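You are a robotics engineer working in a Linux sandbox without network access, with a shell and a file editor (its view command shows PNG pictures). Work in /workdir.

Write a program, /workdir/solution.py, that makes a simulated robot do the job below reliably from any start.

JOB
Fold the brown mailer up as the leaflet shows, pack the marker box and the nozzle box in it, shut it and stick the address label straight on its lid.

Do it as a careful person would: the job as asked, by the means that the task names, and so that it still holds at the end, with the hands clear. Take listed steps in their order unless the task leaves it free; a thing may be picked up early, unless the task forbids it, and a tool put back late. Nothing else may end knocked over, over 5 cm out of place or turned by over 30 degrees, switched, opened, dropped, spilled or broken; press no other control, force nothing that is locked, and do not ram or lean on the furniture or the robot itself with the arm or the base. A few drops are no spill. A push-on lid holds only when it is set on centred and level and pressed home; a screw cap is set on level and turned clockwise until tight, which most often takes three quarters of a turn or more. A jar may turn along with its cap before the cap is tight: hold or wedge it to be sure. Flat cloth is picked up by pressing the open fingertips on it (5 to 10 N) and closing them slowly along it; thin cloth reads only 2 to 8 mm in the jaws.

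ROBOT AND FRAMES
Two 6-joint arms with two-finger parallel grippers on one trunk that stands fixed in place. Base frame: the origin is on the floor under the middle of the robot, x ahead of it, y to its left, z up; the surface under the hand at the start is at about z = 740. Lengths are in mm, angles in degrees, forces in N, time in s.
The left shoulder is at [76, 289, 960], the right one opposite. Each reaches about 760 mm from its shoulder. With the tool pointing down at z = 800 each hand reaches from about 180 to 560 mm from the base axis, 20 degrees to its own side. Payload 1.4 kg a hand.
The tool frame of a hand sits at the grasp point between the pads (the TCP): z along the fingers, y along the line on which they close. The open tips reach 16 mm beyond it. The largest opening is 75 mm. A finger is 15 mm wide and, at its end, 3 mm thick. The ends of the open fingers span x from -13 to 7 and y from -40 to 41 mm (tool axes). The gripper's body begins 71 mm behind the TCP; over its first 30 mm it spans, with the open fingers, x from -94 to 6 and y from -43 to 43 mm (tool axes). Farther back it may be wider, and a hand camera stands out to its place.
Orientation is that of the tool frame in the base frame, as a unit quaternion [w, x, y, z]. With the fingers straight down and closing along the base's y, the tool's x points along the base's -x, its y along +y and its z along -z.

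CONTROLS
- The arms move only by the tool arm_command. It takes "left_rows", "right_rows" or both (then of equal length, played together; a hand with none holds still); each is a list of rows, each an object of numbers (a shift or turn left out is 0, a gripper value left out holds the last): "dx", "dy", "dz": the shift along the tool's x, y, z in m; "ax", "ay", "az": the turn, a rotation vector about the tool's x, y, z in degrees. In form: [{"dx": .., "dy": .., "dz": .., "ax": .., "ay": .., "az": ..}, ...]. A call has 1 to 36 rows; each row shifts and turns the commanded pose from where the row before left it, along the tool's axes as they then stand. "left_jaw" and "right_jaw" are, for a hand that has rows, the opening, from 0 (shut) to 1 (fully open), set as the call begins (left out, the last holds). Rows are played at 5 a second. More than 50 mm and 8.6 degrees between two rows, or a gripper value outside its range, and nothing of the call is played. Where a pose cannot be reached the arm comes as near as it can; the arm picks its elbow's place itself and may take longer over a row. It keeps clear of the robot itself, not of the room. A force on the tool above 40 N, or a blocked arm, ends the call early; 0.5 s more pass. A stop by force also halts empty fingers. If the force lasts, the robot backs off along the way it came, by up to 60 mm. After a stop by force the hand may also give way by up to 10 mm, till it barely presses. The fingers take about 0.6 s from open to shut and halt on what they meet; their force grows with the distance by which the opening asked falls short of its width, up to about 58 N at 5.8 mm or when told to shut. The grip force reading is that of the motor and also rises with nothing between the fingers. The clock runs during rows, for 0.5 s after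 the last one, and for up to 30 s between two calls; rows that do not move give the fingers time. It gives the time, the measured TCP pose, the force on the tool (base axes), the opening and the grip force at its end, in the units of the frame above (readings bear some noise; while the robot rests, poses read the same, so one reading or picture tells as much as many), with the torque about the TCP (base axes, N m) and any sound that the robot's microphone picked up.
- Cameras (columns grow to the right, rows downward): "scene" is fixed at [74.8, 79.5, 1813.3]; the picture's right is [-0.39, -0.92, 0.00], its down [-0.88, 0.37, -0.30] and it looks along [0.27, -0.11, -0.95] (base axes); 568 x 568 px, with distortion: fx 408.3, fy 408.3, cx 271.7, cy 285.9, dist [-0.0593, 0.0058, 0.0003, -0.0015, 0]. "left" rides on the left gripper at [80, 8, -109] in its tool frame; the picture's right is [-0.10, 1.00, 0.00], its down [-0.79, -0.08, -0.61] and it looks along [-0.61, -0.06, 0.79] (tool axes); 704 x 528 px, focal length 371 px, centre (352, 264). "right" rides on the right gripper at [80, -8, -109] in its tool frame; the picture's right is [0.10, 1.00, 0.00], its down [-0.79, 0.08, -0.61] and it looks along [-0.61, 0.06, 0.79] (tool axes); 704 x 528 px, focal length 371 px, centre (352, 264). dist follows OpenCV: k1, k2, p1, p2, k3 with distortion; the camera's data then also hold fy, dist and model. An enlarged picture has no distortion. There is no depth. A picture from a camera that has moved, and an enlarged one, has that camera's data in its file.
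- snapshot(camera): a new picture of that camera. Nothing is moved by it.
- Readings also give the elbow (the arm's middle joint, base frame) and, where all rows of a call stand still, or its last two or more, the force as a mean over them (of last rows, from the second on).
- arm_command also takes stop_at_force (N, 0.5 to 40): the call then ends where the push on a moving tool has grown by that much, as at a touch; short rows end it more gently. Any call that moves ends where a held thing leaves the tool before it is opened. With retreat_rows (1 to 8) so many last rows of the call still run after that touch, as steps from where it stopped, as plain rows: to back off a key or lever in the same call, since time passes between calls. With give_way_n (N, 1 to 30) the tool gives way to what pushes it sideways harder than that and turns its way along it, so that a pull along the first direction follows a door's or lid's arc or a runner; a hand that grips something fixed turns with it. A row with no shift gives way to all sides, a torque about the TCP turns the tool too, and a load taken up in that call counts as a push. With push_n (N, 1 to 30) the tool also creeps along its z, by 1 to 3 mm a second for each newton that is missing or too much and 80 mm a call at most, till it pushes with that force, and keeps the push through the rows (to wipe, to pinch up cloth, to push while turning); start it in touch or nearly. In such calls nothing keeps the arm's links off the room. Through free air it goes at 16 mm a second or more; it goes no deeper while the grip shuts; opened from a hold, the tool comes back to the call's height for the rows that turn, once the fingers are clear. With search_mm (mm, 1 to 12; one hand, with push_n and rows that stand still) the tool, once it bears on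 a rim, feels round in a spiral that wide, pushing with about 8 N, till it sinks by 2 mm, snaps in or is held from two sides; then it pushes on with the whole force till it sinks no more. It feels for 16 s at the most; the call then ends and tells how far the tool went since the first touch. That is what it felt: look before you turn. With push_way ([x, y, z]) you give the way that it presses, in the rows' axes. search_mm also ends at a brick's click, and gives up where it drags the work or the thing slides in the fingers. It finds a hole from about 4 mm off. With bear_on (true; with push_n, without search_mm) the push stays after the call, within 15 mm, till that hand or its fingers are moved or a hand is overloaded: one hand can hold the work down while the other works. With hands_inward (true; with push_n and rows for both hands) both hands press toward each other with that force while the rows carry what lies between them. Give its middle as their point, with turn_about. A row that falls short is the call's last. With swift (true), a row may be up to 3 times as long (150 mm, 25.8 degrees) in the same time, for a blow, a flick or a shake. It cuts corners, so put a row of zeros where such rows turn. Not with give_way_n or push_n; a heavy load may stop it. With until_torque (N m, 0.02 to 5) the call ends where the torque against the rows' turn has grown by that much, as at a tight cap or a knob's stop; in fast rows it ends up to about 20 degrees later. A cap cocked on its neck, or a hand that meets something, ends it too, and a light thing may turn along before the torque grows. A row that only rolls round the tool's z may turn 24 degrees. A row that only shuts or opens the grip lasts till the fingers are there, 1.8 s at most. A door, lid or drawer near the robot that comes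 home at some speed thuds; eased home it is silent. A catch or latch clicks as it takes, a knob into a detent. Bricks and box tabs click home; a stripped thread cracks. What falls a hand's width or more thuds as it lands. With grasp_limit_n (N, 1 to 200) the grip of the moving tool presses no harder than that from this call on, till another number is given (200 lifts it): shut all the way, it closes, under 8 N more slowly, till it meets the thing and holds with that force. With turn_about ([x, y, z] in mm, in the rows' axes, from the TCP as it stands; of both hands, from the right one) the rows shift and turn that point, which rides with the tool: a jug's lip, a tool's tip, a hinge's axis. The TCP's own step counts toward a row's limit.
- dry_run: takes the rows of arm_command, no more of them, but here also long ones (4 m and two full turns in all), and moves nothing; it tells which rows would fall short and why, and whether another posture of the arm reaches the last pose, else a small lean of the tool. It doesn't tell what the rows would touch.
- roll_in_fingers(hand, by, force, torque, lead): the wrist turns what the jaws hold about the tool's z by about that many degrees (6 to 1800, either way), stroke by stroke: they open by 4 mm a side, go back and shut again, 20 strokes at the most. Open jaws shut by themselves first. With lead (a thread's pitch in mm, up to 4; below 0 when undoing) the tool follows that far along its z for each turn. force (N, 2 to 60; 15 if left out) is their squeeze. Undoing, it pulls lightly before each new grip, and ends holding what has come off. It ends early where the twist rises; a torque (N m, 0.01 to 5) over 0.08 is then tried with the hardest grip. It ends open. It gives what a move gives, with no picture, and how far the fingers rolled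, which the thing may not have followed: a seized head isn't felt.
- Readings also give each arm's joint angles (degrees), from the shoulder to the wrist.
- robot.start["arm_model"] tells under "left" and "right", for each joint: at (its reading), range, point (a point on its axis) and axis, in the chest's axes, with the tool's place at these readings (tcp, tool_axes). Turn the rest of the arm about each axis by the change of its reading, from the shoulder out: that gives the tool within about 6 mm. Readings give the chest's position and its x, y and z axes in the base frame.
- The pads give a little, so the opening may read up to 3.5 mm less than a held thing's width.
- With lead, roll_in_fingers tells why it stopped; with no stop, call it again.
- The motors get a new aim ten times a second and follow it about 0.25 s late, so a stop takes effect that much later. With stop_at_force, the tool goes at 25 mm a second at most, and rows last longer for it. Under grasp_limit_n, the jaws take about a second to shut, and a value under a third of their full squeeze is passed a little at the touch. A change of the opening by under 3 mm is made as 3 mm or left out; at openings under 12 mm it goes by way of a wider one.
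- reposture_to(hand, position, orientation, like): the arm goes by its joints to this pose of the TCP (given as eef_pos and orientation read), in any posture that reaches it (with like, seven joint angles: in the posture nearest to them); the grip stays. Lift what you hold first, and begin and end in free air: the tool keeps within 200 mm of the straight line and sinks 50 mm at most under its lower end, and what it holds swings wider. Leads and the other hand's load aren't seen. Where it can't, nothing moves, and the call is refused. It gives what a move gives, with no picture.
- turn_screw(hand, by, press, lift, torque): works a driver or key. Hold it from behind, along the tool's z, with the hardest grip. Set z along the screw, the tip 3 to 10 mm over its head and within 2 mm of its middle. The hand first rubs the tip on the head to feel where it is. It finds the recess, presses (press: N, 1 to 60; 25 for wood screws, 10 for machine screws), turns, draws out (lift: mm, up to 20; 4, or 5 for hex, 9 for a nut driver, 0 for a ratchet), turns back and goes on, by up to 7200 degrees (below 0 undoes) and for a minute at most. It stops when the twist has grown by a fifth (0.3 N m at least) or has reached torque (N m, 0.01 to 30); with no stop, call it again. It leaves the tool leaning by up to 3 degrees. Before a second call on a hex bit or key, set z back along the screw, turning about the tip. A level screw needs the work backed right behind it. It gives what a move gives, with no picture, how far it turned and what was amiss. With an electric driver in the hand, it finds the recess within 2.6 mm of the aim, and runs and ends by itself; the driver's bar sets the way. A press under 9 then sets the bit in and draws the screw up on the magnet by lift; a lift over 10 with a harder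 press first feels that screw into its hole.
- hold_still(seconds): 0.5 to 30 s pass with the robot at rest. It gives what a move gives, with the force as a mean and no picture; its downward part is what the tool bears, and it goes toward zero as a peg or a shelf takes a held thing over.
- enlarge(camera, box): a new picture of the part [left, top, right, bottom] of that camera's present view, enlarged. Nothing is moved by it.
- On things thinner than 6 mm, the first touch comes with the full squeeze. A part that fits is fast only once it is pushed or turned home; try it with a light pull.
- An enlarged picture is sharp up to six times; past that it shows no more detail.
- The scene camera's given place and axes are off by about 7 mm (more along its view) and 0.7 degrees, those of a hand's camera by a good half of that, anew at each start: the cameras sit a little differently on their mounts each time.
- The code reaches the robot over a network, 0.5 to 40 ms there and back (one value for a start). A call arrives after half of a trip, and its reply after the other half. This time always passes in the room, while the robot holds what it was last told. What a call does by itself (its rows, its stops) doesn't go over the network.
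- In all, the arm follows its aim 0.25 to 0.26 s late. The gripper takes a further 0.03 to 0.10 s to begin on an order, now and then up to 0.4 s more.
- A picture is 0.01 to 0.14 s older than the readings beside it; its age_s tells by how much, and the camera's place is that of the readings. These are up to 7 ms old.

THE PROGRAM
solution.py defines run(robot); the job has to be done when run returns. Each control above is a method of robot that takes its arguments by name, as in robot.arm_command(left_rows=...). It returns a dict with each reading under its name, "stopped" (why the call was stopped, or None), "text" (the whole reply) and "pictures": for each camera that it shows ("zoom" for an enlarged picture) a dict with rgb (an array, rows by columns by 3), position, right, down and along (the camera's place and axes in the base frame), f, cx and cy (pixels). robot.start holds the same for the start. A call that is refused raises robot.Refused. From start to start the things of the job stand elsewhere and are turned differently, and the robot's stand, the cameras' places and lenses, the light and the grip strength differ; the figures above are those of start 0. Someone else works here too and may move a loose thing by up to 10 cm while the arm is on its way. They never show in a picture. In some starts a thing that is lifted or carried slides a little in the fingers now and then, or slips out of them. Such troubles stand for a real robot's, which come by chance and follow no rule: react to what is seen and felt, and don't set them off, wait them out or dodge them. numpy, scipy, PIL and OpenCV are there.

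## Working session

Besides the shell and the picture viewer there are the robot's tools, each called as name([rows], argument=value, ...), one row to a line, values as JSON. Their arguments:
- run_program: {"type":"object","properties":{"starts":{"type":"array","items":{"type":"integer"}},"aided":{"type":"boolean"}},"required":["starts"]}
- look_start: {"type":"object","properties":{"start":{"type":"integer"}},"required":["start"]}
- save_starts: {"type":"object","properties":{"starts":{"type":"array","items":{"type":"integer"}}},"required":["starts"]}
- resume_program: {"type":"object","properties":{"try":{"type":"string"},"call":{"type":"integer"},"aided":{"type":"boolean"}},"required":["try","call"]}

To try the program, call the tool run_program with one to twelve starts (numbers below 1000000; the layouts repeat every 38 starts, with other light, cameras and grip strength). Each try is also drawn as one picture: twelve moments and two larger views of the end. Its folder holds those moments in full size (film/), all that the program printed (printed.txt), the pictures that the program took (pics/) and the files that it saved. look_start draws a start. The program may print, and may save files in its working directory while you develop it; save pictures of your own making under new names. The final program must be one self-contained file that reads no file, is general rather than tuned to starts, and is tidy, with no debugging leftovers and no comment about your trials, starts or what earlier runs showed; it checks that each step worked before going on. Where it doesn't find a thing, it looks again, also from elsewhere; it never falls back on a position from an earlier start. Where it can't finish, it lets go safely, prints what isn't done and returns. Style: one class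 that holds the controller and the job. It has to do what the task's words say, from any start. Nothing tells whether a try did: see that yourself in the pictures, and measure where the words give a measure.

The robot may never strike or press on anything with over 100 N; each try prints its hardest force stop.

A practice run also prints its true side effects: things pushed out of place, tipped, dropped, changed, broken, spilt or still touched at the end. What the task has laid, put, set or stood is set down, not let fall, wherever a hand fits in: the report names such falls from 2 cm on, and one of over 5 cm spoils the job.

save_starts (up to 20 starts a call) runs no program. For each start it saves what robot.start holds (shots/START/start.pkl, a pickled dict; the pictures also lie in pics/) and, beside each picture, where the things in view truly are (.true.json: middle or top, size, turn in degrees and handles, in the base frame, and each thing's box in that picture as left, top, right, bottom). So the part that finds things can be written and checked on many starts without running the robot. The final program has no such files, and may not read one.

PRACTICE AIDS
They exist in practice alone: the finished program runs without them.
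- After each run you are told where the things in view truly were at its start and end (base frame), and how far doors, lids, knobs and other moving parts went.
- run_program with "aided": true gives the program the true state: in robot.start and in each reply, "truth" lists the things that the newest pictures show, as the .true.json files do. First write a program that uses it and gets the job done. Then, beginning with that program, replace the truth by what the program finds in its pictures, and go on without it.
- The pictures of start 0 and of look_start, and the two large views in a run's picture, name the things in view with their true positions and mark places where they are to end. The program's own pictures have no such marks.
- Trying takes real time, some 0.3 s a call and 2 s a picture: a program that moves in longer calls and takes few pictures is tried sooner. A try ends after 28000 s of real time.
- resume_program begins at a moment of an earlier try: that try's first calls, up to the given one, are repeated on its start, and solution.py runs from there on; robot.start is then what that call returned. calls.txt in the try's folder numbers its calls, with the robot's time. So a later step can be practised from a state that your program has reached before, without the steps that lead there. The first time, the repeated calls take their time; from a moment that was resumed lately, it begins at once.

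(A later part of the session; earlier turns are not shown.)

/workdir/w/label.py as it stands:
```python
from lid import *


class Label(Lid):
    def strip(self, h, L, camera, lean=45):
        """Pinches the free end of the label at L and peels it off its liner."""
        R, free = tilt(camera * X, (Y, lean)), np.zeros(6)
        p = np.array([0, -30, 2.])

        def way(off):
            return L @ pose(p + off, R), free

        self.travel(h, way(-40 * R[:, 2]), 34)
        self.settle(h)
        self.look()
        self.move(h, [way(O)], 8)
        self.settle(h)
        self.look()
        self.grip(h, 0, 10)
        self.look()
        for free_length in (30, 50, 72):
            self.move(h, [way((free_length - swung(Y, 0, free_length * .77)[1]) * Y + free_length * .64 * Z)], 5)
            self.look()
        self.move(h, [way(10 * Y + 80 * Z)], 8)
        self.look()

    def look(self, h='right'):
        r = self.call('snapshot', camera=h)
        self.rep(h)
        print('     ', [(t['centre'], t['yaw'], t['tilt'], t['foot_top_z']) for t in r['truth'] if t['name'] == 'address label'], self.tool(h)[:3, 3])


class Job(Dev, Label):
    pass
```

```bash
cd /workdir; cat dev/vis.py dev/lay.py dev/mont.py summ.py; for r in 036 038 039 040 049 050 054 057 058 059; do echo "=== $r"; cat runs/${r}_*/solution.py 2>/dev/null | head -70; done; ls runs | tail -5; ls runs/059*
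```

```text
from base import *
import cv2
from scipy.ndimage import map_coordinates
HALF=[(0,-110.5),(6,-112),(10,-116),(12,-121.2),(89,-121.2),(91,-119),(117,-117.5),(142,-103),(142,-64),(138,-59.5),None,
      (145,-57.3),(158,-57.3),None,(162,-53.7),(228,-51),(228,-42),(230.7,-38),(230.7,-21),(228,-17),(228,17),(230.7,21),(230.7,38),(228,42),(228,51),(162,53.7),None,(158,57.3),(145,57.3),None,
      (138,59.5),(142,64),(142,103),(117,117.5),(96,119),None,(96,128),(108,135),(120,146),(129,157),(138,171),(138,205),(84,225),None,(77.5,233),(77.5,272),(75.5,280),(72,285),(65,290),(57,291),(0,291)]
def outline(step=5):
    P=[];N=[]
    for a,b in zip(HALF,HALF[1:]):
        if a is None or b is None: continue
        a=np.array(a,float);b=np.array(b,float);L=np.linalg.norm(b-a);n=max(1,int(L/step))
        for t in (np.arange(n)+.5)/n:
            d=(b-a)/L
            for s in(1,-1):
                P.append([s*(a+(b-a)*t)[0],(a+(b-a)*t)[1],0]);N.append([s*d[1],-d[0],0])
    return np.array(P),np.array(N)
def campose(p):
    R=np.c_[p['right'],p['down'],p['along']];U,_,V=np.linalg.svd(R);return T(p['position'],U@V)
def proj(p,C,P):
    Q=(P-C[:3,3])@C[:3,:3]; z=np.maximum(Q[...,2],1)
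    return np.stack([Q[...,0]/z*p['f']+p['cx'],Q[...,1]/z*p['f']+p['cy']],-1)
def ap(M,P): return np.asarray(P,float)@M[:3,:3].T+M[:3,3]
GRIP=np.array([(0,528),(20,410),(85,320),(215,225),(247,192),(262,200),(258,300),(240,385),(352,398),(352,425),(440,430),(440,240),(452,212),(468,216),(555,335),(645,410),(560,528)])
def gripmask(h):
    m=np.zeros((528,704),'u1'); g=GRIP.copy()
    if h=='left': g[:,0]=703-g[:,0]
    cv2.fillPoly(m,[g],1); return cv2.dilate(m,np.ones((21,21),'u1'))
def cardness(rgb):
    f=cv2.GaussianBlur(rgb.astype('f4'),(0,0),0.8); return (f[...,0]-f[...,2])/(f.sum(-1)+40)
def samp(F,u): return map_coordinates(F,[u[...,1],u[...,0]],order=1,mode='nearest')
def fitcam(p,C,M,mask,ranges=(45,35,25,15,10,6,4,3,3)):
    F=cardness(p['rgb']); P,N=outline(4); P=ap(M,P); N=N@M[:3,:3].T; H,W=F.shape
    for rg in ranges:
        u=proj(p,C,P); t=proj(p,C,P+np.cross([0,0,1],N))-u; t/=np.linalg.norm(t,axis=1)[:,None]+1e-9
        n=np.c_[t[:,1],-t[:,0]]; n*=np.sign(((proj(p,C,P+N)-u)*n).sum(1))[:,None]
        ok=(u[:,0]>3)&(u[:,0]<W-4)&(u[:,1]>3)&(u[:,1]<H-4)
        ok[ok]=mask[u[ok,1].astype(int),u[ok,0].astype(int)]==0
        s=np.arange(-rg-2,rg+2.1,.5); L=u[ok,None]+n[ok,None]*s[None,:,None]
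        v=samp(F,L); g=(v[:,:-6]-v[:,6:])*(samp(mask.astype('f4'),L[:,3:-3])<.01)
        k=g.argmax(1); i=np.arange(len(k)); st=g[i,k]; kk=np.clip(k,1,g.shape[1]-2)
        a,b,c=g[i,kk-1],g[i,kk],g[i,kk+1]
        d=s[3:-3][kk]+.5*np.clip(.5*(a-c)/(a-2*b+c-1e-9),-1,1)
        good=st>0.04; Pk=P[ok][good]; nk=n[ok][good]; tg=(u[ok]+n[ok]*d[:,None])[good]
        for it in range(4):
            res=lambda x:((proj(p,C@T(x[:3],rv(x[3:])),Pk)-tg)*nk).sum(1)
            r=res(np.zeros(6)); J=np.array([(res(e*.01)-r)/.01 for e in np.eye(6)]).T
            w=1/(1+(r/max(.6,rg/5))**2)
            x=-np.linalg.solve(J.T@(J*w[:,None])+np.diag([.1]*3+[2]*3)*rg/5,J.T@(w*r)); C=C@T(x[:3],rv(x[3:]))
    return C,np.median(abs(r)),(abs(r)<1.5).sum(),ok.sum(),(Pk,r)
def find_tips(p,h):
    out=[]
    for u0,v0 in (((250,205),(457,222)) if h=='right' else ((247,222),(454,205))):
        x0,y0=u0-40,v0-40; w=cv2.resize(p['rgb'][y0:y0+110,x0:x0+80],None,fx=4,fy=4,interpolation=cv2.INTER_CUBIC).astype('f4')
        f=w[...,0]; hi=np.percentile(f[:160],60); lo=np.percentile(f[-60:],12)
        m=cv2.morphologyEx((f<(hi+lo)/2+.08*(hi-lo)).astype('u1'),cv2.MORPH_OPEN,np.ones((9,9),'u1'))
        n,l,st,_=cv2.connectedComponentsWithStats(m); k=1+np.argmax(st[1:,4]); ys,xs=np.nonzero(l==k); top=ys.min()
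        out.append([x0+(xs[ys<top+12].mean()+.5)/4-.5,y0+top/4-.5])
    return np.array(out)
from vis import *
def truth(i):
    D={}
    for c in ('scene','left','right'):
        for t in json.load(open(f'/workdir/shots/{i}/pics/000_{c}.true.json'))['things']: D[t['name']]=t
    return D
def sproj(p,P):
    C=campose(p); Q=(P-C[:3,3])@C[:3,:3]; x=Q[...,0]/Q[...,2]; y=Q[...,1]/Q[...,2]
    d=p.get('dist',[0]*5); r=x*x+y*y; k=1+d[0]*r+d[1]*r*r+d[4]*r**3
    return np.stack([(x*k+2*d[2]*x*y+d[3]*(r+2*x*x))*p['f']+p['cx'],(y*k+d[2]*(r+2*y*y)+2*d[3]*x*y)*p.get('fy',p['f'])+p['cy']],-1)
def top(p,step=5,z=740):
    xs=np.arange(900,50,-step); ys=np.arange(700,-700,-step); P=np.stack([*np.meshgrid(xs,ys,indexing='ij'),np.full((len(xs),len(ys)),z)],-1)
    u=sproj(p,P).astype('f4'); return cv2.remap(p['rgb'],u[...,0],u[...,1],cv2.INTER_LINEAR)
if __name__=='__main__':
    ims=[]
    for i in range(38):
        s=pickle.load(open(f'/workdir/shots/{i}/start.pkl','rb')); im=np.ascontiguousarray(top(s['pictures']['scene'])); f=lambda x,y:(int((700-y)/5),int((900-x)/5))
        H=np.array([p for p in HALF if p]); O=np.r_[H,H[::-1]*[-1,1]]
        cv2.polylines(im,[np.array([f(360+b,-a) for a,b in O])],True,(255,0,0),1); cv2.putText(im,str(i),(2,14),0,.5,(255,255,0),2); ims.append(im)
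    ims+=[ims[0]*0]*4
    cv2.imwrite('/tmp/m.png',np.vstack([np.hstack(ims[k:k+6]) for k in range(0,42,6)])[...,::-1])
import sys
from PIL import Image, ImageDraw
import os
def mont(files,cols=3,scale=1.0,out='/tmp/m.png',crop=None):
    ims=[Image.open(f).convert('RGB') for f in files]
    if crop: ims=[i.crop(crop) for i in ims]
    ims=[i.resize((int(i.width*scale),int(i.height*scale)),Image.LANCZOS) for i in ims]
    w=max(i.width for i in ims);h=max(i.height for i in ims)
    W=Image.new('RGB',(w*min(cols,len(ims)),h*((len(ims)+cols-1)//cols)))
    for k,i in enumerate(ims):
        ImageDraw.Draw(i).text((3,3),os.path.basename(files[k])[:-4],fill=(255,255,0))
        W.paste(i,((k%cols)*w,(k//cols)*h))
    W.save(out)
if __name__=='__main__':
    mont(sys.argv[3:],int(sys.argv[1]),float(sys.argv[2]))
import json,pickle,numpy as np
for i in range(38):
    T={}
    for c in ['scene','left','right']:
        d=json.load(open(f'shots/{i}/pics/000_{c}.true.json'))
        for t in d['things']: T[t['name']]=t
    s=pickle.load(open(f'shots/{i}/start.pkl','rb'))
    def f(n):
        t=T.get(n)
        if not t: return '--'
        return '%s %s %d'%([int(x) for x in t['centre']],[int(x) for x in t['size']],t['yaw'])
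    print(i,f('brown mailer'),'|',f('marker box'),'|',f('nozzle box'),'|',f('address label'), [n for n in T if not n.startswith('brown') and n not in('marker box','nozzle box','address label')])
=== 036
import sys; sys.path.insert(0,'/workdir/dev')
from job import *
def run(robot):
    s=Job.resume(robot,'035_start35',161)
    s.up('left',40); s.hold('left',(-60,5),f=15); s.see()
    s.twist('right')
    s.mark('twisted'); s.park('right'); s.park('left')
    s.hold('right',(60,5),f=15); s.see()
    s.twist('left'); s.mark('twisted'); s.park('left')
    s.up('right',40); s.hold('right',(0,40),f=22); s.see()
    s.peel('left',(-89.9,82),-X,52.1,-Y,P=7,Ft=2,side=8,deg=14,jaw=30,top=45)
    s.fold('left',(-89.9,84),-X,52.1,-Y,rest=s.truth['left back ear']['now'] if s.truth else 22,side=12,F=2.5); s.mark('ears')
=== 038
import sys; sys.path.insert(0,'/workdir/w')
from ops import *
def run(robot):
    s=Job.resume(robot,'036_start35',189)
    s.angles.update({'right back ear':85,'right front ear':85,'front wall':82})
    s.lift('left'); s.park('left')
    s.hold('right',(165,5),force=15); s.see()
    s.twist('left','left'); s.see(); s.mark('twisted'); s.angles['left front ear']=85
    s.lift('right'); s.hold('right',(0,45),lean=25,force=22); s.see()
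    s.peel('left','left back ear',82*Y,52.1,-Y,push=7,pull=2,side=8,lean=14,jaw=30); s.see()
    s.fold('left','left back ear',84*Y,52.1,-Y,side=12,force=2.5); s.see(); s.mark('ears'); s.angles['left back ear']=85
    s.lift('right'); s.hold('right',(-20,5),lean=25,force=18,jaw=60); s.see()
    s.peel('left','left outer wall',O,134.8,-Y,push=5,pull=1.3,side=0,lean=10,jaw=42,top=48); s.see(); s.mark('left wall')
    s.lift('right'); s.park('left')
    for b in (23,41,41):
        if s.swing('right'): break
        s.angles['back wall']=b; s.see('swung')
    s.mark('back wall')
=== 039
import sys; sys.path.insert(0,'/workdir/w')
from ops import *
def run(robot):
    s=Job.resume(robot,'038_start35',244)
    s.lift('right'); s.hold('right',(-20,5),lean=25,force=18,jaw=60); s.see()
    s.peel('left','left outer wall',O,134.8,-Y,push=6.5,pull=1.3,side=0,lean=10,jaw=42,top=48); s.see(); s.mark('left wall')
    s.lift('right'); s.park('right'); s.hold('left',(-30,-10),lean=30,force=15,jaw=50); s.see()
    for b in (23,41,41):
        if s.swing('right'): break
        s.angles['back wall']=b; s.see('swung')
    s.lift('left'); s.see()
    s.mark('back wall')
=== 040
import sys; sys.path.insert(0,'/workdir/w')
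from ops import *
def run(robot):
    s=Job.resume(robot,'039_start35',319)
    s.park('left'); s.angles['back wall']=41
    s.swing('right',first=-1); s.angles['back wall']=90; s.mark('held')
    s.roll('left'); s.mark('rolled')
=== 049
import sys; sys.path.insert(0,'/workdir/w')
from ops import *
def run(robot):
    s=Job.resume(robot,'040_start35',327); s.see()
    s.roll('left',36); s.angles.update({'left outer wall':90,'left wall top':90,'left inner wall':90}); s.grip('left',0); s.mark('left rolled')
    s.grip('right',22); s.lift('right',70,unit([0,-.5,1])); s.see()
    s.carry('left',pose([390,10,740],rot(Z*-90))); s.see()
    s.roll('right',28); s.angles.update({'right outer wall':90,'right wall top':90,'right inner wall':90}); s.mark('right rolled')
    s.grip('left',22)
    for h in HANDS: s.lift(h,75,unit([0,-.5,1])); s.park(h)
    s.see(); s.mark('tray')
=== 050
import sys; sys.path.insert(0,'/workdir/w')
from lid import *
def run(robot):
    s=Job.resume(robot,'049_start35',395); s.angles.update(TRAY); s.see()
    s.things.pop('board'); s.things['leaflet']=(pose([725,330,873]),np.array([77,210,133]))
    s.pack('left',pose([412,330,758],rot(Z*(32+90))),2.8); s.see()
    s.pack('left',pose([483,375,758],rot(Z*(32+90))),22.8); s.park('left'); s.see(); s.mark('packed')
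    s.steady('right'); s.see()
    s.wing('left'); s.angles['left lid wing']=86; s.see(); s.lift('right',50); s.park('right'); s.mark('left wing')
    s.steady('left'); s.see()
    s.wing('right'); s.angles['right lid wing']=86; s.lift('left',50); s.park('left'); s.see(); s.mark('wings')
    s.crease('right'); s.angles['tuck flap']=40; s.see(); s.mark('creased')
    s.comb('right'); s.angles['tuck flap']=145; s.mark('combed')
    s.shut('right'); s.angles.update({'lid':90,'tuck flap':90}); s.park('right'); s.see(); s.mark('shut')
=== 054
import sys; sys.path.insert(0,'/workdir/w')
from lid import *
def run(robot):
    s=Job.resume(robot,'050_start35',495); s.see()
    s.comb('right')
    s.shut('right'); s.see(); s.wait(10); s.see(); s.mark('shut')
=== 057
import sys; sys.path.insert(0,'/workdir/w')
from label import *
def run(robot):
    s=Job.resume(robot,'054_start35',520); s.angles.update({'lid':90,'tuck flap':90})
    L=pose([463,-379,815],rot(Z*-95)); h='right'
    s.things['feeder']=(L@pose([0,41,-38]),np.array([60,59,38]))
    R=tilt(X,(Y,55)); j=np.array([0,np.cos(np.radians(55)),np.sin(np.radians(55))]); free=np.zeros(6)
    def way(low,jaw): return L@pose(np.array(low)+j*jaw/2,R),free
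    def look():
        r=s.call('enlarge',camera=h,box=[200,60,500,300]); s.rep(h)
        print('     ', [(t['centre'], t['yaw'], t['tilt'], t['foot_top_z']) for t in r['truth'] if t['name'] == 'address label'], put(inv(L),s.tool(h)[:3, 3]))
    s.travel(h,way([0,-55,5],40),40); s.settle(h)
    s.move(h,[way([0,-30,-14],40)],6); s.settle(h); look(); s.mark('under')
    for z in (-8,-4,0,4,10,18,28):
        s.move(h,[way([0,-30+max(0,z)*.3,z],40)],2); look()
=== 058
import sys; sys.path.insert(0,'/workdir/w')
from label import *
def run(robot):
    s=Job.resume(robot,'057_start35',529)
    L=pose([463,-379,815],rot(Z*-95)); h='right'
    R=tilt(X,(Y,55)); j=np.array([0,np.cos(np.radians(55)),np.sin(np.radians(55))]); free=np.zeros(6)
    def way(low,jaw): return L@pose(np.array(low)+j*jaw/2,R),free
    def look():
        r=s.call('enlarge',camera=h,box=[200,60,500,300]); s.rep(h)
        print('     ', [(t['centre'], t['yaw'], t['tilt'], t['foot_top_z']) for t in r['truth'] if t['name'] == 'address label'], put(inv(L),s.tool(h)[:3, 3]))
    s.move(h,[way([0,-29,2],40),way([0,-21,4],40)],3); look()
    for jaw in (27,14):
        s.jaw[h]=jaw; s.move(h,[way([0,-21,4],jaw)],4); look()
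    s.mark('scooped')
    s.jaw[h]=0; s.move(h,[way([0,-21,4],0)]*4,2,grasp_limit_n=6); s.grip(h,0,6); look(); s.mark('pinched')
    for n in (20,35,50,64):
        s.move(h,[way([0,-21+n*(1-.77),n*.64],0)],4); look()
    s.move(h,[way([0,-6,80],0)],6); look(); s.mark('peeled')
=== 059
import sys; sys.path.insert(0,'/workdir/w')
from label import *
def run(robot):
    s=Job.resume(robot,'058_start35',551); h='right'; s.M=pose([352,10,740],rot(Z*-91))
    def look(cam='left'):
        r=s.call('snapshot',camera=cam); s.rep(h)
        print('     ', [(put(inv(s.M),t['centre']), t['yaw'], t['tilt'], t['foot_top_z']) for t in r['truth'] if t['name'] in('address label','brown mailer')])
    R=tilt(X,(Y,46)); j=R@Y*np.sign((R@Y)[2])
    def way(n,high=0,jaw=0,back=0): return s.place(np.array([22,44-67+n*(1-.66),66.5+n*.75+high])+j*jaw/2-back*R[:,2],R)
    s.move(h,[way(67,45)]); s.move(h,[way(67,12)],8); s.settle(h)
    P=tilt(-X,(X,28))
    s.travel('left',s.place([-5,28,125],P),0); look(); s.see('',upd=False,w=130); s.mark('hover')
    for n in (64,45,25,8):
        s.move(h,[way(n)],4); look()
    s.mark('laid')
    s.move('left',[s.place([22,25,80],P)]); s.settle('left'); s.move('left',[s.place([22,25,70],P),s.place([22,25,68],P,-8*Z)],6); look(); look(h)
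    s.jaw[h]=14; s.move(h,[way(8,jaw=14)]*2); look()
    s.move(h,[s.place([22,-70,76]+j*7,R)],5); look()
    s.lift(h,50); s.lift('left',50); look(); s.see('',upd=False,w=130); s.mark('left')
055_start35
056_start35
057_start35
058_start35
059_start35
calls.txt
film
film.png
pics
printed.txt
solution.py
st
```

```bash
cd /workdir; for r in 024 030 032 033 035; do echo "=== $r"; cat runs/${r}_*/solution.py | head -30; done; cat dev/job.py; python summ.py | cut -c1-220; cat shots/35/pics/000_scene.true.json | head -c 5000
```

```text
=== 024
import sys; sys.path.insert(0,'/workdir/dev')
from job import *
def run(robot):
    c=Job(robot); c.setup35(); c.see()
    c.mv('left',[c.G([-200,0,150],tilt(-X))])
    c.drag('right',T([365,-20,740],rv([0,0,-80]))); c.see('dragged')
    c.drag('right',T([360,-20,740],rv([0,0,-90]))); c.mv('right',[c.G([150,-60,100],tilt(X))]); c.see('dragged')
    c.hold('left',(60,0)); c.see('held'); c.mark('held')
    o=np.array([70,-56.4,0]); Q=c.peel('right',o,-Y,64.8,X,side=0,pre=4,up=2,dbg=True); c.see('peel',upd=False)
    c.mv('right',[Q(arc(o,-Y,a,r)-Z,arc([0,0,0],-Y,a,-p,1)) for a,r,p in ((30,64,3),(45,62,1),(60,58,0))],step=4); c.see('60',upd=False)
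=== 030
import sys; sys.path.insert(0,'/workdir/dev')
from job import *
def run(robot):
    s=Job.resume(robot,'024_start35',25)
    s.park('right'); s.up('left',60); s.see()
    s.hold('left',(0,22),f=22); s.see()
    s.peel('right',(35,-56.4),-Y,64.8,X,P=10,Ft=3,side=18); s.see()
    s.park('right'); s.up('left',60); s.hold('left',(0,62),f=22)
    s.peel('right',(89.9,82),X,52.1,-Y,P=8,Ft=2,side=12); s.see()
    s.mark('peeled')
=== 032
import sys; sys.path.insert(0,'/workdir/dev')
from job import *
def run(robot):
    s=Job.resume(robot,'030_start35',80)
    s.park('right'); s.park('left'); s.see()
    s.peel('right',(40,-56.4),-Y,64.8,X,top=42,first=lambda:s.hold('left',(25,30),jaw=30,deg=40,f=25,az=35),dbg=True); s.see()
    s.mark('peeled')
=== 033
import sys; sys.path.insert(0,'/workdir/dev')
from job import *
def run(robot):
    s=Job.resume(robot,'032_start35',111)
    s.up('left',60); s.hold('left',(-15,28),jaw=40,deg=40,f=20,az=20); s.see()
    s.fold('right',(68,-56.4),-Y,64.8,X,rest=16,side=25,jaw=25)
    s.mark('front')
    s.fold('right',(89.9,84),X,52.1,-Y,rest=26,side=15,jaw=25)
    s.mark('ear')
    s.poke('right')
    s.mark('poked')
=== 035
import sys; sys.path.insert(0,'/workdir/dev')
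from job import *
def run(robot):
    s=Job.resume(robot,'033_start35',143)
    s.up('right',150); s.mv('right',[s.M@T([130,-60,150],s.where('right')[:3,:3])])
    s.fold('right',(68,-56.4),-Y,64.8,X,rest=41,side=25,F=4.5)
    s.mark('front')
    s.poke('right')
    s.mark('poked')
from core import *
X,Y,Z=np.eye(3)
def tilt(cam,*leans):
    R=frame(-Z,cam)
    for to,deg in leans: R=rv(unit(np.cross(-Z,to))*deg)@R
    return R
class Job(Dev):
    def see(s,tag='',cam='scene',upd=True):
        s.st(tag,cam); m=s.truth.get('brown mailer')
        if m and upd: s.M=T([*m['centre'][:2],740],rv([0,0,m['yaw']]))
    def G(s,p,R,f=(0,0,0),back=(0,0,0),jaw=0):
        return s.M@T(p,R)@T([0,-np.sign(R[:,1]@back)*jaw/2,0]),s.M[:3,:3]@np.array(f,float)
    def W(s,p,R,loads):
        f=sum(np.r_[F,np.cross(np.array(a)-p,F)] for a,F in loads); return s.M@T(p,R),np.r_[s.M[:3,:3]@f[:3],s.M[:3,:3]@f[3:]]
    def mv(s,h,goals,jaw=None,**k):
        if jaw is not None: k[h+'_jaw']=jaw/75
        return s.go(**{h:goals},**k)
    def where(s,h): return np.linalg.inv(s.M)@s.tool(h,s.qg[h])
    def force(s,h): return s.M[:3,:3].T@s.r[h+'_contact_force']
    def up(s,h,z=90,dx=0):
        W=s.where(h); p=W[:3,3]
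        s.mv(h,[s.G(p+2*Z,W[:3,:3]),s.G([p[0]+dx,p[1],z],W[:3,:3])])
    def hold(s,h,p,jaw=75,deg=35,f=18,az=0):
        c=rv(Z*az*SIDE[h])@X*SIDE[h]; R=tilt(c,(-c,deg)); p=np.array([*p,0.])
        s.fly(h,s.G(p+80*Z,R),jaw); s.mv(h,[s.G(p+12*Z,R)]); s.settle(h,tol=2)
        s.mv(h,[s.G(p+5*Z,R),s.G(p+4*Z,R,-f*Z)],step=12)
    def drag(s,h,M):
        g=SIDE[h]; R=tilt(g*X,(-g*X,15))
        s.hold(h,(0,0),75,15,8); s.M=M
        s.mv(h,[s.G(4*Z,R,-8*Z)],step=8,turn=3); s.rep(h,'drag',M); s.up(h,80)
    def peel(s,h,o,u,L,cam,P=8,Ft=3,side=0,top=50,deg=10,jaw=42,first=None,dbg=False):
        o=np.array([*o,0.]); e=o+u*L; O=np.zeros(3); dz=6*np.sin(np.radians(side))*Z
        Q=lambda p,f=O,a=0:s.G(p+dz,tilt(cam,(-cam,side),(-u,deg+max(0,a-12)*.55)),f,u,jaw)
        s.fly(h,Q(e+u*8+Z*25),jaw)
        if first: first()
        s.mv(h,[Q(e+u*5+Z*6)],step=6); s.settle(h)
        s.mv(h,[Q(e+u*4-Z,-1.5*Z),Q(e+u*4-Z,-3*Z)],step=3); dbg and s.rep(h,'land',s.M)
        s.mv(h,[Q(e-Z,-4*u-3*Z)],step=5); dbg and s.rep(h,'slide',s.M)
        s.mv(h,[Q(e-Z,-P*u-3*Z)],step=5); s.rep(h,'pre',s.M)
        for A in ((0,2,4,7,10),(14,18,24),(30,top)):
            s.mv(h,[Q(arc(o,u,a,L)-Z,arc(O,u,a,-P*(1-max(0,a-20)/80),Ft*min(1,(a+2)/14)),a) for a in A],step=3)
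            if dbg: s.rep(h,'up',s.M); s.see(upd=False)
        s.call('hold_still',seconds=4)
        s.mv(h,[Q(arc(o,u,top*.7,L),arc(O,u,top*.7,-4,1),top),Q(arc(o,u,top*.45,L),O,top),Q(arc(o,u,top*.45,L+15),O,top)],step=6); s.up(h,100); s.see('peeled',upd=False)
    def park(s,h):
        g=SIDE[h]
        if s.where(h)[2,3]<120: s.up(h,120)
        s.mv(h,[T([330,-g*370,890],tilt([-1,-g*.7,0]))],step=35,turn=8)
    def fly(s,h,G,jaw=None,z=110):
        W=s.where(h); B=np.linalg.inv(s.M)@G[0]; z=max(z,B[2,3]); A=W.copy(); A[2,3]=max(z,W[2,3]); C=B.copy(); C[2,3]=z
        s.mv(h,[s.M@A,s.M@C],jaw=None,step=35,turn=8); s.mv(h,[G],jaw=jaw)
    def crack(s,h,o,u,L,cam,top=35,side=0,N=24,P=12):
        o=np.array([*o,1.4]); a0=71.5-L
        def Q(a,n=0,f=0,dz=-1,out=0):
            B=arc(o,u,a,L+out,-1.4); I=o-u*(a0+out/6)+1.4*Z; d=B-I
            R=tilt(cam,(-cam,side),(u,np.degrees(np.arctan2(d[2],d@u))))
            return s.W((B+I)/2+(dz+6*np.sin(np.radians(side)))*Z,R,[(I,-n*Z),(B,arc([0,0,0],u,a,0,f))])
        s.fly(h,Q(0,dz=25,out=3),75); s.mv(h,[Q(0,dz=5,out=3)],step=5); s.settle(h)
        s.mv(h,[Q(0,out=3),Q(0,3,-1,out=3),Q(0,N,-2,out=3)],step=8)
        s.mv(h,[Q(0,N,-2)],jaw=0,grasp_limit_n=P,hold=7); w0=s.r[h+'_width']; k=(L/65 if L<60 else 1)*.7
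        s.mv(h,[Q(a,N,f*k) for a,f in ((0,0),(2,1),(4,1.5),(7,2.5),(10,3.5),(14,4.5),(18,5),(24,4.5),(top,4))],step=4,turn=1.2)
        s.call('hold_still',seconds=5); print('crack w',w0,s.r[h+'_width'],s.force(h)); s.see('top',upd=False)
        s.mv(h,[Q(top*.6,N,1),Q(top*.35,N)],turn=3); s.mv(h,[Q(top*.35,N)],jaw=75,grasp_limit_n=200,hold=2)
        s.mv(h,[Q(top*.35,out=5,dz=2),Q(top*.35,out=12,dz=30)]); s.see('cracked')
    def fold(s,h,o,u,L,cam,rest=12,side=0,first=None,F=3,deg=(20,30),top=145,deep=13):
        o=np.array([*o,1.4]); O=np.zeros(3); low=2.5+6*np.sin(np.radians(side))
        Q=lambda p,f=O,a=0:s.G(p,tilt(cam,(-cam,side),(-u,np.interp(a,(30,90),deg))),f)
        def P(a):
            b=max(a,85-deg[0]); p=arc(o,u,a,L)+arc(O,u,b,-deep,-4); p[2]=max(p[2],low); return p
        s.fly(h,Q(P(rest)+u*28+30*Z),0); first and first(); s.mv(h,[Q(P(rest)+u*12)],step=8); s.settle(h,tol=1.5)
        s.mv(h,[Q(P(rest)),Q(P(rest),-3*u)]+[Q(P(a),arc(O,u,a,-np.interp(a,(20,60),(F,0)),F*.8),a) for a in np.arange(rest+4,max(60,rest+5),8)],step=5)
        for a in np.linspace(72,top,int((top-72)/15)+2):
            s.mv(h,[Q(P(a),arc(O,u,a,0,F),a)],step=6)
            lag=(s.where(h)-np.linalg.inv(s.M)@s.at(h))[:3,3]@arc(O,u,a,0,1); print('  fold',a.round(),round(F,1),round(lag,1),s.force(h)); F=np.clip(F+.15*lag,1,12)
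        s.call('hold_still',seconds=8); s.see('top',upd=False)
        end=.6*top-20; s.mv(h,[Q(P(a),arc(O,u,a,0,F*(a-end)/(top-end)),a) for a in np.linspace(top,end,6)[1:]]+[Q(P(end)+u*5+Z*35,O,end)],step=10); s.see('folded')
    def twist(s,h,w0=83,top=150):
        g=SIDE[h]; O=np.zeros(3)
        def Q(e,w=86,up=0,skew=0):
            n=arc(O,-Y,w,1); d=lambda e:rv(n*g*e)@X*g
            return s.G(np.array([g*89.9,-56.4,1.4])+n*(38+up)+28*d(e),frame(-n,-d(e+skew)))
        s.fly(h,Q(0,w0,45,12),30); s.mv(h,[Q(0,w0,0,12)],step=10); s.settle(h,tol=1.5)
        s.jaw(h,0,grasp_limit_n=25); s.mv(h,[Q(12,w0)],hold=2); print('  w',s.r[h+'_width'])
        for A in ((20,30,40),(50,60,70,80,90),(100,110,120,130,140,top)):
            s.mv(h,[Q(e) for e in A],turn=5); s.rep(h,'tw',s.M); s.see(upd=False)
        s.call('hold_still',seconds=8)
        s.mv(h,[Q(e) for e in (135,120,105,90,85)]); s.jaw(h,25,grasp_limit_n=200); s.mv(h,[Q(85,86,60)]); s.see('twisted')
def shape(arm,q,jaw):
    M,P,A=arm.fk(q,True); M=M@T([0,0,16]); w=max(33,jaw/2+17)
    L=[(x,y,-92,16) for x in(-78,-44,-10) for y in(-w,0,w)]+[(-44,0,-130,33),(-44,0,-170,35),(85,0,-133,24),(45,0,-115,14)]
    L+=[(x,g*(jaw/2+t),z,t+2) for g in(-1,1) for x,z,t in((-2,-10,3),(-3,-32,5),(-26,-34,5),(-6,-58,9),(-45,-58,9),(-70,-70,12))]
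    L=np.array(L,float); a=A[4]*np.sign(A[4]@(P[4]-P[5]))
    C=[P[4]+12*a,P[4]+40*a]+[P[3]+(P[2]-P[3])*t for t in(0,.25,.5,.75,1)]
    return np.r_[ap(M,L[:,:3]),C],np.r_[L[:,3],36,36,45,40,40,45,50]
def apart(a,b): return (np.linalg.norm(a[0][:,None]-b[0],axis=2)-a[1][:,None]-b[1]).min()
def boxgap(a,B,half):
    return (np.linalg.norm(np.maximum(abs(ap(np.linalg.inv(B),a[0]))-half,0),axis=1)-a[1]).min()
PLAT=(T([0,0,875]),np.array([160,440,19]))
0 [382, -150, 741] [186, 113, 3] -122 | [382, 368, 758] [48, 135, 20] -46 | [440, 308, 758] [46, 75, 20] -46 | [463, -479, 815] [50, 85, 0] -68 []
1 [477, 57, 741] [186, 113, 3] -64 | [522, 435, 758] [48, 135, 20] 27 | [597, 473, 758] [46, 75, 20] 27 | [647, -278, 815] [50, 85, 0] -83 []
2 [400, -154, 741] [186, 113, 3] -84 | [456, 243, 758] [48, 135, 20] -148 | [385, 198, 758] [46, 75, 20] -148 | [468, -418, 815] [50, 85, 0] -126 []
3 [424, -50, 741] [186, 113, 3] -106 | [463, 416, 758] [48, 135, 20] -130 | [408, 352, 758] [46, 75, 20] -130 | [443, -287, 815] [50, 85, 0] -115 []
4 [272, 5, 741] [186, 113, 3] -93 | [361, 427, 758] [48, 135, 20] -87 | [365, 343, 758] [46, 75, 20] -87 | [358, -413, 815] [50, 85, 0] -59 []
5 [365, -44, 741] [186, 113, 3] -100 | [281, 346, 758] [48, 135, 20] 41 | [345, 401, 758] [46, 75, 20] 41 | [354, -411, 815] [50, 85, 0] -68 ['label feeder', 'web order board', 'web order leaflet']
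6 [455, -174, 741] [186, 113, 3] -108 | [460, 273, 758] [48, 135, 20] -139 | [397, 218, 758] [46, 75, 20] -139 | [506, -484, 815] [50, 85, 0] -69 ['web order board']
7 [429, -138, 741] [186, 113, 3] -102 | [436, 293, 758] [48, 135, 20] 82 | [448, 376, 758] [46, 75, 20] 82 | [554, -444, 815] [50, 85, 0] -115 ['web order board']
8 [418, -154, 741] [186, 113, 3] -105 | [411, 289, 758] [48, 135, 20] 153 | [336, 327, 758] [46, 75, 20] 153 | [385, -485, 815] [50, 85, 0] -80 ['web order board']
9 [487, -97, 741] [186, 113, 3] -113 | [498, 334, 758] [48, 135, 20] -88 | [501, 250, 758] [46, 75, 20] -88 | [545, -381, 815] [50, 85, 0] -98 ['web order board']
10 [368, -25, 741] [186, 113, 3] -88 | [394, 466, 758] [48, 135, 20] -68 | [425, 388, 758] [46, 75, 20] -68 | [484, -400, 815] [50, 85, 0] -70 []
11 [427, 43, 741] [186, 113, 3] -113 | [385, 406, 758] [48, 135, 20] -8 | [468, 394, 758] [46, 75, 20] -8 | [516, -371, 815] [50, 85, 0] -59 ['web order board']
12 [472, -11, 741] [186, 113, 3] -118 | [520, 389, 758] [48, 135, 20] -112 | [488, 312, 758] [46, 75, 20] -112 | [516, -431, 815] [50, 85, 0] -98 ['web order board']
13 [287, 113, 741] [186, 113, 3] -102 | [345, 510, 758] [48, 135, 20] -28 | [419, 471, 758] [46, 75, 20] -28 | [417, -276, 815] [50, 85, 0] -60 []
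14 [368, -129, 741] [186, 113, 3] -77 | [398, 247, 758] [48, 135, 20] 77 | [418, 328, 758] [46, 75, 20] 77 | [495, -453, 815] [50, 85, 0] -75 []
15 [352, -96, 741] [186, 113, 3] -88 | [396, 333, 758] [48, 135, 20] -107 | [371, 253, 758] [46, 75, 20] -107 | [400, -486, 815] [50, 85, 0] -96 ['web order board']
16 [282, -9, 741] [186, 113, 3] -120 | [369, 345, 758] [48, 135, 20] -154 | [293, 309, 758] [46, 75, 20] -154 | -- []
17 [476, 15, 741] [186, 113, 3] -120 | [422, 301, 758] [48, 135, 20] 30 | [495, 343, 758] [46, 75, 20] 30 | [546, -380, 815] [50, 85, 0] -85 ['web order board']
18 [278, 24, 741] [186, 113, 3] -101 | [410, 493, 758] [48, 135, 20] -160 | [331, 465, 758] [46, 75, 20] -160 | [382, -331, 815] [50, 85, 0] -77 []
19 [425, -7, 741] [186, 113, 3] -122 | [412, 367, 758] [48, 135, 20] 103 | [392, 449, 758] [46, 75, 20] 103 | [483, -347, 815] [50, 85, 0] -116 ['web order board', 'label feeder']
20 [431, -94, 741] [186, 113, 3] -68 | [483, 335, 758] [48, 135, 20] -48 | [539, 273, 758] [46, 75, 20] -48 | [585, -403, 815] [50, 85, 0] -59 ['web order board']
21 [368, -92, 741] [186, 113, 3] -80 | [506, 294, 758] [48, 135, 20] -123 | [460, 223, 758] [46, 75, 20] -123 | [481, -483, 815] [50, 85, 0] -56 []
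22 [467, -180, 741] [186, 113, 3] -100 | [482, 166, 758] [48, 135, 20] 81 | [496, 248, 758] [46, 75, 20] 81 | [556, -513, 815] [50, 85, 0] -87 ['web order board']
23 [365, 56, 741] [186, 113, 3] -93 | [427, 455, 758] [48, 135, 20] -65 | [463, 379, 758] [46, 75, 20] -65 | [530, -334, 815] [50, 85, 0] -99 []
24 [447, -25, 741] [186, 113, 3] -54 | [443, 370, 758] [48, 135, 20] 26 | [518, 406, 758] [46, 75, 20] 26 | [567, -350, 815] [50, 85, 0] -124 ['web order board']
25 [470, 5, 741] [186, 113, 3] -96 | [653, 351, 758] [48, 135, 20] -166 | [571, 330, 758] [46, 75, 20] -166 | [632, -367, 815] [50, 85, 0] -123 []
26 [473, -37, 741] [186, 113, 3] -119 | [506, 414, 758] [48, 135, 20] -91 | [505, 330, 758] [46, 75, 20] -91 | [534, -321, 815] [50, 85, 0] -103 ['web order board', 'label feeder']
27 [443, -13, 741] [186, 113, 3] -119 | [489, 385, 758] [48, 135, 20] 118 | [451, 459, 758] [46, 75, 20] 118 | [561, -268, 815] [50, 85, 0] -129 ['web order board']
28 [367, 80, 741] [186, 113, 3] -109 | [422, 478, 758] [48, 135, 20] 22 | [500, 510, 758] [46, 75, 20] 22 | [430, -309, 815] [50, 85, 0] -80 ['web order board']
29 [370, -145, 741] [186, 113, 3] -105 | [306, 312, 758] [48, 135, 20] -76 | [327, 231, 758] [46, 75, 20] -76 | [440, -448, 815] [50, 85, 0] -90 []
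30 [356, -171, 741] [186, 113, 3] -113 | [347, 242, 758] [48, 135, 20] 48 | [403, 304, 758] [46, 75, 20] 48 | [375, -500, 815] [50, 85, 0] -66 []
31 [325, -120, 741] [186, 113, 3] -73 | [348, 263, 758] [48, 135, 20] 176 | [264, 269, 758] [46, 75, 20] 176 | [338, -429, 815] [50, 85, 0] -103 []
32 [284, -226, 741] [186, 113, 3] -83 | [314, 192, 758] [48, 135, 20] 89 | [316, 276, 758] [46, 75, 20] 89 | [384, -447, 815] [50, 85, 0] -108 []
33 [430, -177, 741] [186, 113, 3] -100 | [430, 357, 758] [48, 135, 20] -109 | [403, 278, 758] [46, 75, 20] -109 | [534, -420, 815] [50, 85, 0] -86 []
34 [376, -113, 741] [186, 113, 3] -96 | [476, 280, 758] [48, 135, 20] 138 | [413, 336, 758] [46, 75, 20] 138 | [436, -479, 815] [50, 85, 0] -107 []
35 [408, -31, 741] [186, 113, 3] -90 | [412, 330, 758] [48, 135, 20] 32 | [483, 375, 758] [46, 75, 20] 32 | [463, -379, 815] [50, 85, 0] -95 []
36 [448, 85, 741] [186, 113, 3] -124 | [497, 435, 758] [48, 135, 20] -145 | [428, 387, 758] [46, 75, 20] -145 | [457, -351, 815] [50, 85, 0] -84 ['web order board']
37 [380, -65, 741] [186, 113, 3] -96 | [403, 277, 758] [48, 135, 20] 83 | [413, 360, 758] [46, 75, 20] 83 | [536, -386, 815] [50, 85, 0] -66 ['web order board']
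{"time_s": 0.0, "things": [{"name": "brown mailer", "centre": [408.0, -31.0, 741.0], "size": [186.0, 113.0, 3.0], "yaw": -90.0, "tilt": 0, "foot_top_z": [740.0, 743.0], "box": [248, 281, 330, 329]}, {"name": "marker box", "centre": [412.0, 330.0, 758.0], "size": [48.0, 135.0, 20.0], "yaw": 32.0, "tilt": 0, "foot_top_z": [748.0, 768.0], "box": [100, 295, 126, 315]}, {"name": "brown mailer inside", "top": [412.0, -31.0, 743.0], "size": [142.0, 86.0], "yaw": -90.0}, {"name": "nozzle box", "centre": [483.0, 375.0, 758.0], "size": [46.0, 75.0, 20.0], "yaw": 32.0, "tilt": 0, "foot_top_z": [748.0, 768.0], "box": [95, 259, 134, 294]}, {"name": "address label", "centre": [463.0, -379.0, 815.0], "size": [50.0, 85.0, 0.0], "yaw": -95.0, "tilt": 0, "foot_top_z": [814.0, 816.0], "box": [430, 249, 454, 285]}, {"name": "brown mailer right front ear", "centre": [321.0, -147.0, 741.0], "handles": [[325.0, -166.0, 741.0]], "moves": "turns", "axis": [-1.0, 0.0, 0.0], "pivot": [319.0, -122.0, 741.0], "now": -0.0, "shut_open": [90.0, 0.0], "box": [329, 327, 353, 353]}, {"name": "brown mailer front wall", "centre": [319.0, -32.0, 741.0], "moves": "turns", "axis": [0.0, 1.0, 0.0], "pivot": [351.0, -31.0, 741.0], "now": 0.0, "shut_open": [90.0, 0.0], "box": [250, 327, 331, 356]}, {"name": "brown mailer right outer wall", "centre": [408.0, -157.0, 741.0], "moves": "turns", "axis": [-1.0, 0.0, 0.0], "pivot": [408.0, -125.0, 741.0], "now": -0.0, "shut_open": [90.0, 0.0], "box": [327, 283, 359, 327]}, {"name": "brown mailer right wall top", "centre": [409.0, -193.0, 741.0], "moves": "turns", "axis": [-1.0, 0.0, 0.0], "pivot": [409.0, -190.0, 741.0], "now": 0.0, "shut_open": [90.0, 0.0]}, {"name": "brown mailer right inner wall", "centre": [409.0, -228.0, 741.0], "handles": [[409.0, -253.0, 741.0]],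 "moves": "turns", "axis": [-1.0, 0.0, 0.0], "pivot": [409.0, -196.0, 741.0], "now": 0.0, "shut_open": [90.0, 0.0], "box": [361, 295, 389, 324]}, {"name": "brown mailer left front ear", "centre": [320.0, 83.0, 741.0], "handles": [[324.0, 103.0, 741.0]], "moves": "turns", "axis": [1.0, 0.0, 0.0], "pivot": [318.0, 58.0, 741.0], "now": -0.0, "shut_open": [90.0, 0.0], "box": [228, 330, 251, 355]}, {"name": "brown mailer left wall top", "centre": [407.0, 131.0, 741.0], "moves": "turns", "axis": [1.0, 0.0, 0.0], "pivot": [407.0, 127.0, 741.0], "now": 0.0, "shut_open": [90.0, 0.0], "box": [217, 299, 221, 328]}, {"name": "brown mailer left inner wall", "centre": [407.0, 166.0, 741.0], "handles": [[407.0, 190.0, 741.0]], "moves": "turns", "axis": [1.0, 0.0, 0.0], "pivot": [407.0, 134.0, 741.0], "now": 0.0, "shut_open": [90.0, 0.0], "box": [189, 298, 217, 328]}, {"name": "brown mailer left outer wall", "centre": [407.0, 95.0, 741.0], "moves": "turns", "axis": [1.0, 0.0, 0.0], "pivot": [408.0, 62.0, 741.0], "now": -0.0, "shut_open": [90.0, 0.0], "box": [220, 282, 249, 330]}, {"name": "brown mailer right back ear", "centre": [496.0, -146.0, 741.0], "handles": [[492.0, -165.0, 741.0]], "moves": "turns", "axis": [-1.0, 0.0, 0.0], "pivot": [498.0, -121.0, 741.0], "now": 0.0, "shut_open": [90.0, 0.0]}, {"name": "brown mailer back wall", "centre": [497.0, -31.0, 741.0], "moves": "turns", "axis": [0.0, -1.0, 0.0], "pivot": [464.0, -31.0, 741.0], "now": -0.0, "shut_open": [90.0, 0.0], "box": [248, 255, 324, 282]}]}
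```

View /workdir/start0/pics/000_scene.png

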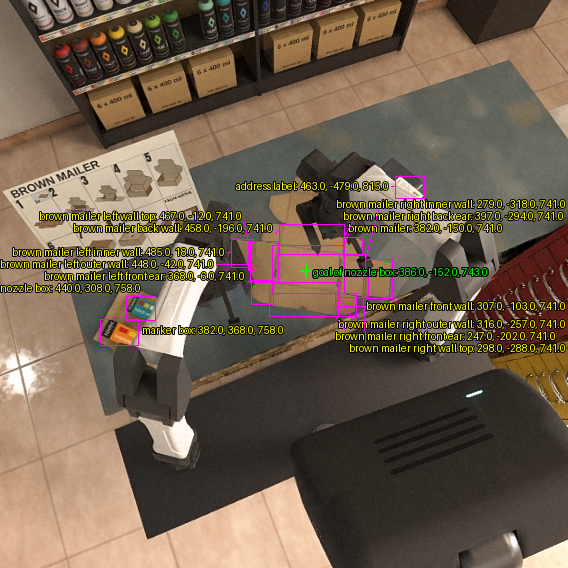

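```bash
cd /workdir; python dev/mont.py 4 0.7 $(for i in 0 1 2 3 4 5 6 7 8 9 10 11; do echo shots/$i/pics/000_scene.png; done); python - <<'E'
import pickle,numpy as np
np.set_printoptions(precision=2,suppress=True)
for i in range(38):
    s=pickle.load(open(f'/workdir/shots/{i}/start.pkl','rb')); p=s['pictures']['scene']
    print(i,np.array(p['position']).round(),p['along'],p['rgb'].shape,round(p['f']),p.get('dist') and p['dist'][:2], round(s['pictures']['left']['f']),round(s['pictures']['right']['f']), s['pictures']['left'].get('dist'), np.round(s['chest position']))
print(s.keys()); print({k:v for k,v in p.items() if k!='rgb'}); print({k:v for k,v in s['pictures']['left'].items() if k!='rgb'})
E
```

```text
Traceback (most recent call last):
  File "<stdin>", line 5, in <module>
ValueError: The truth value of an array with more than one element is ambiguous. Use a.any() or a.all()
```

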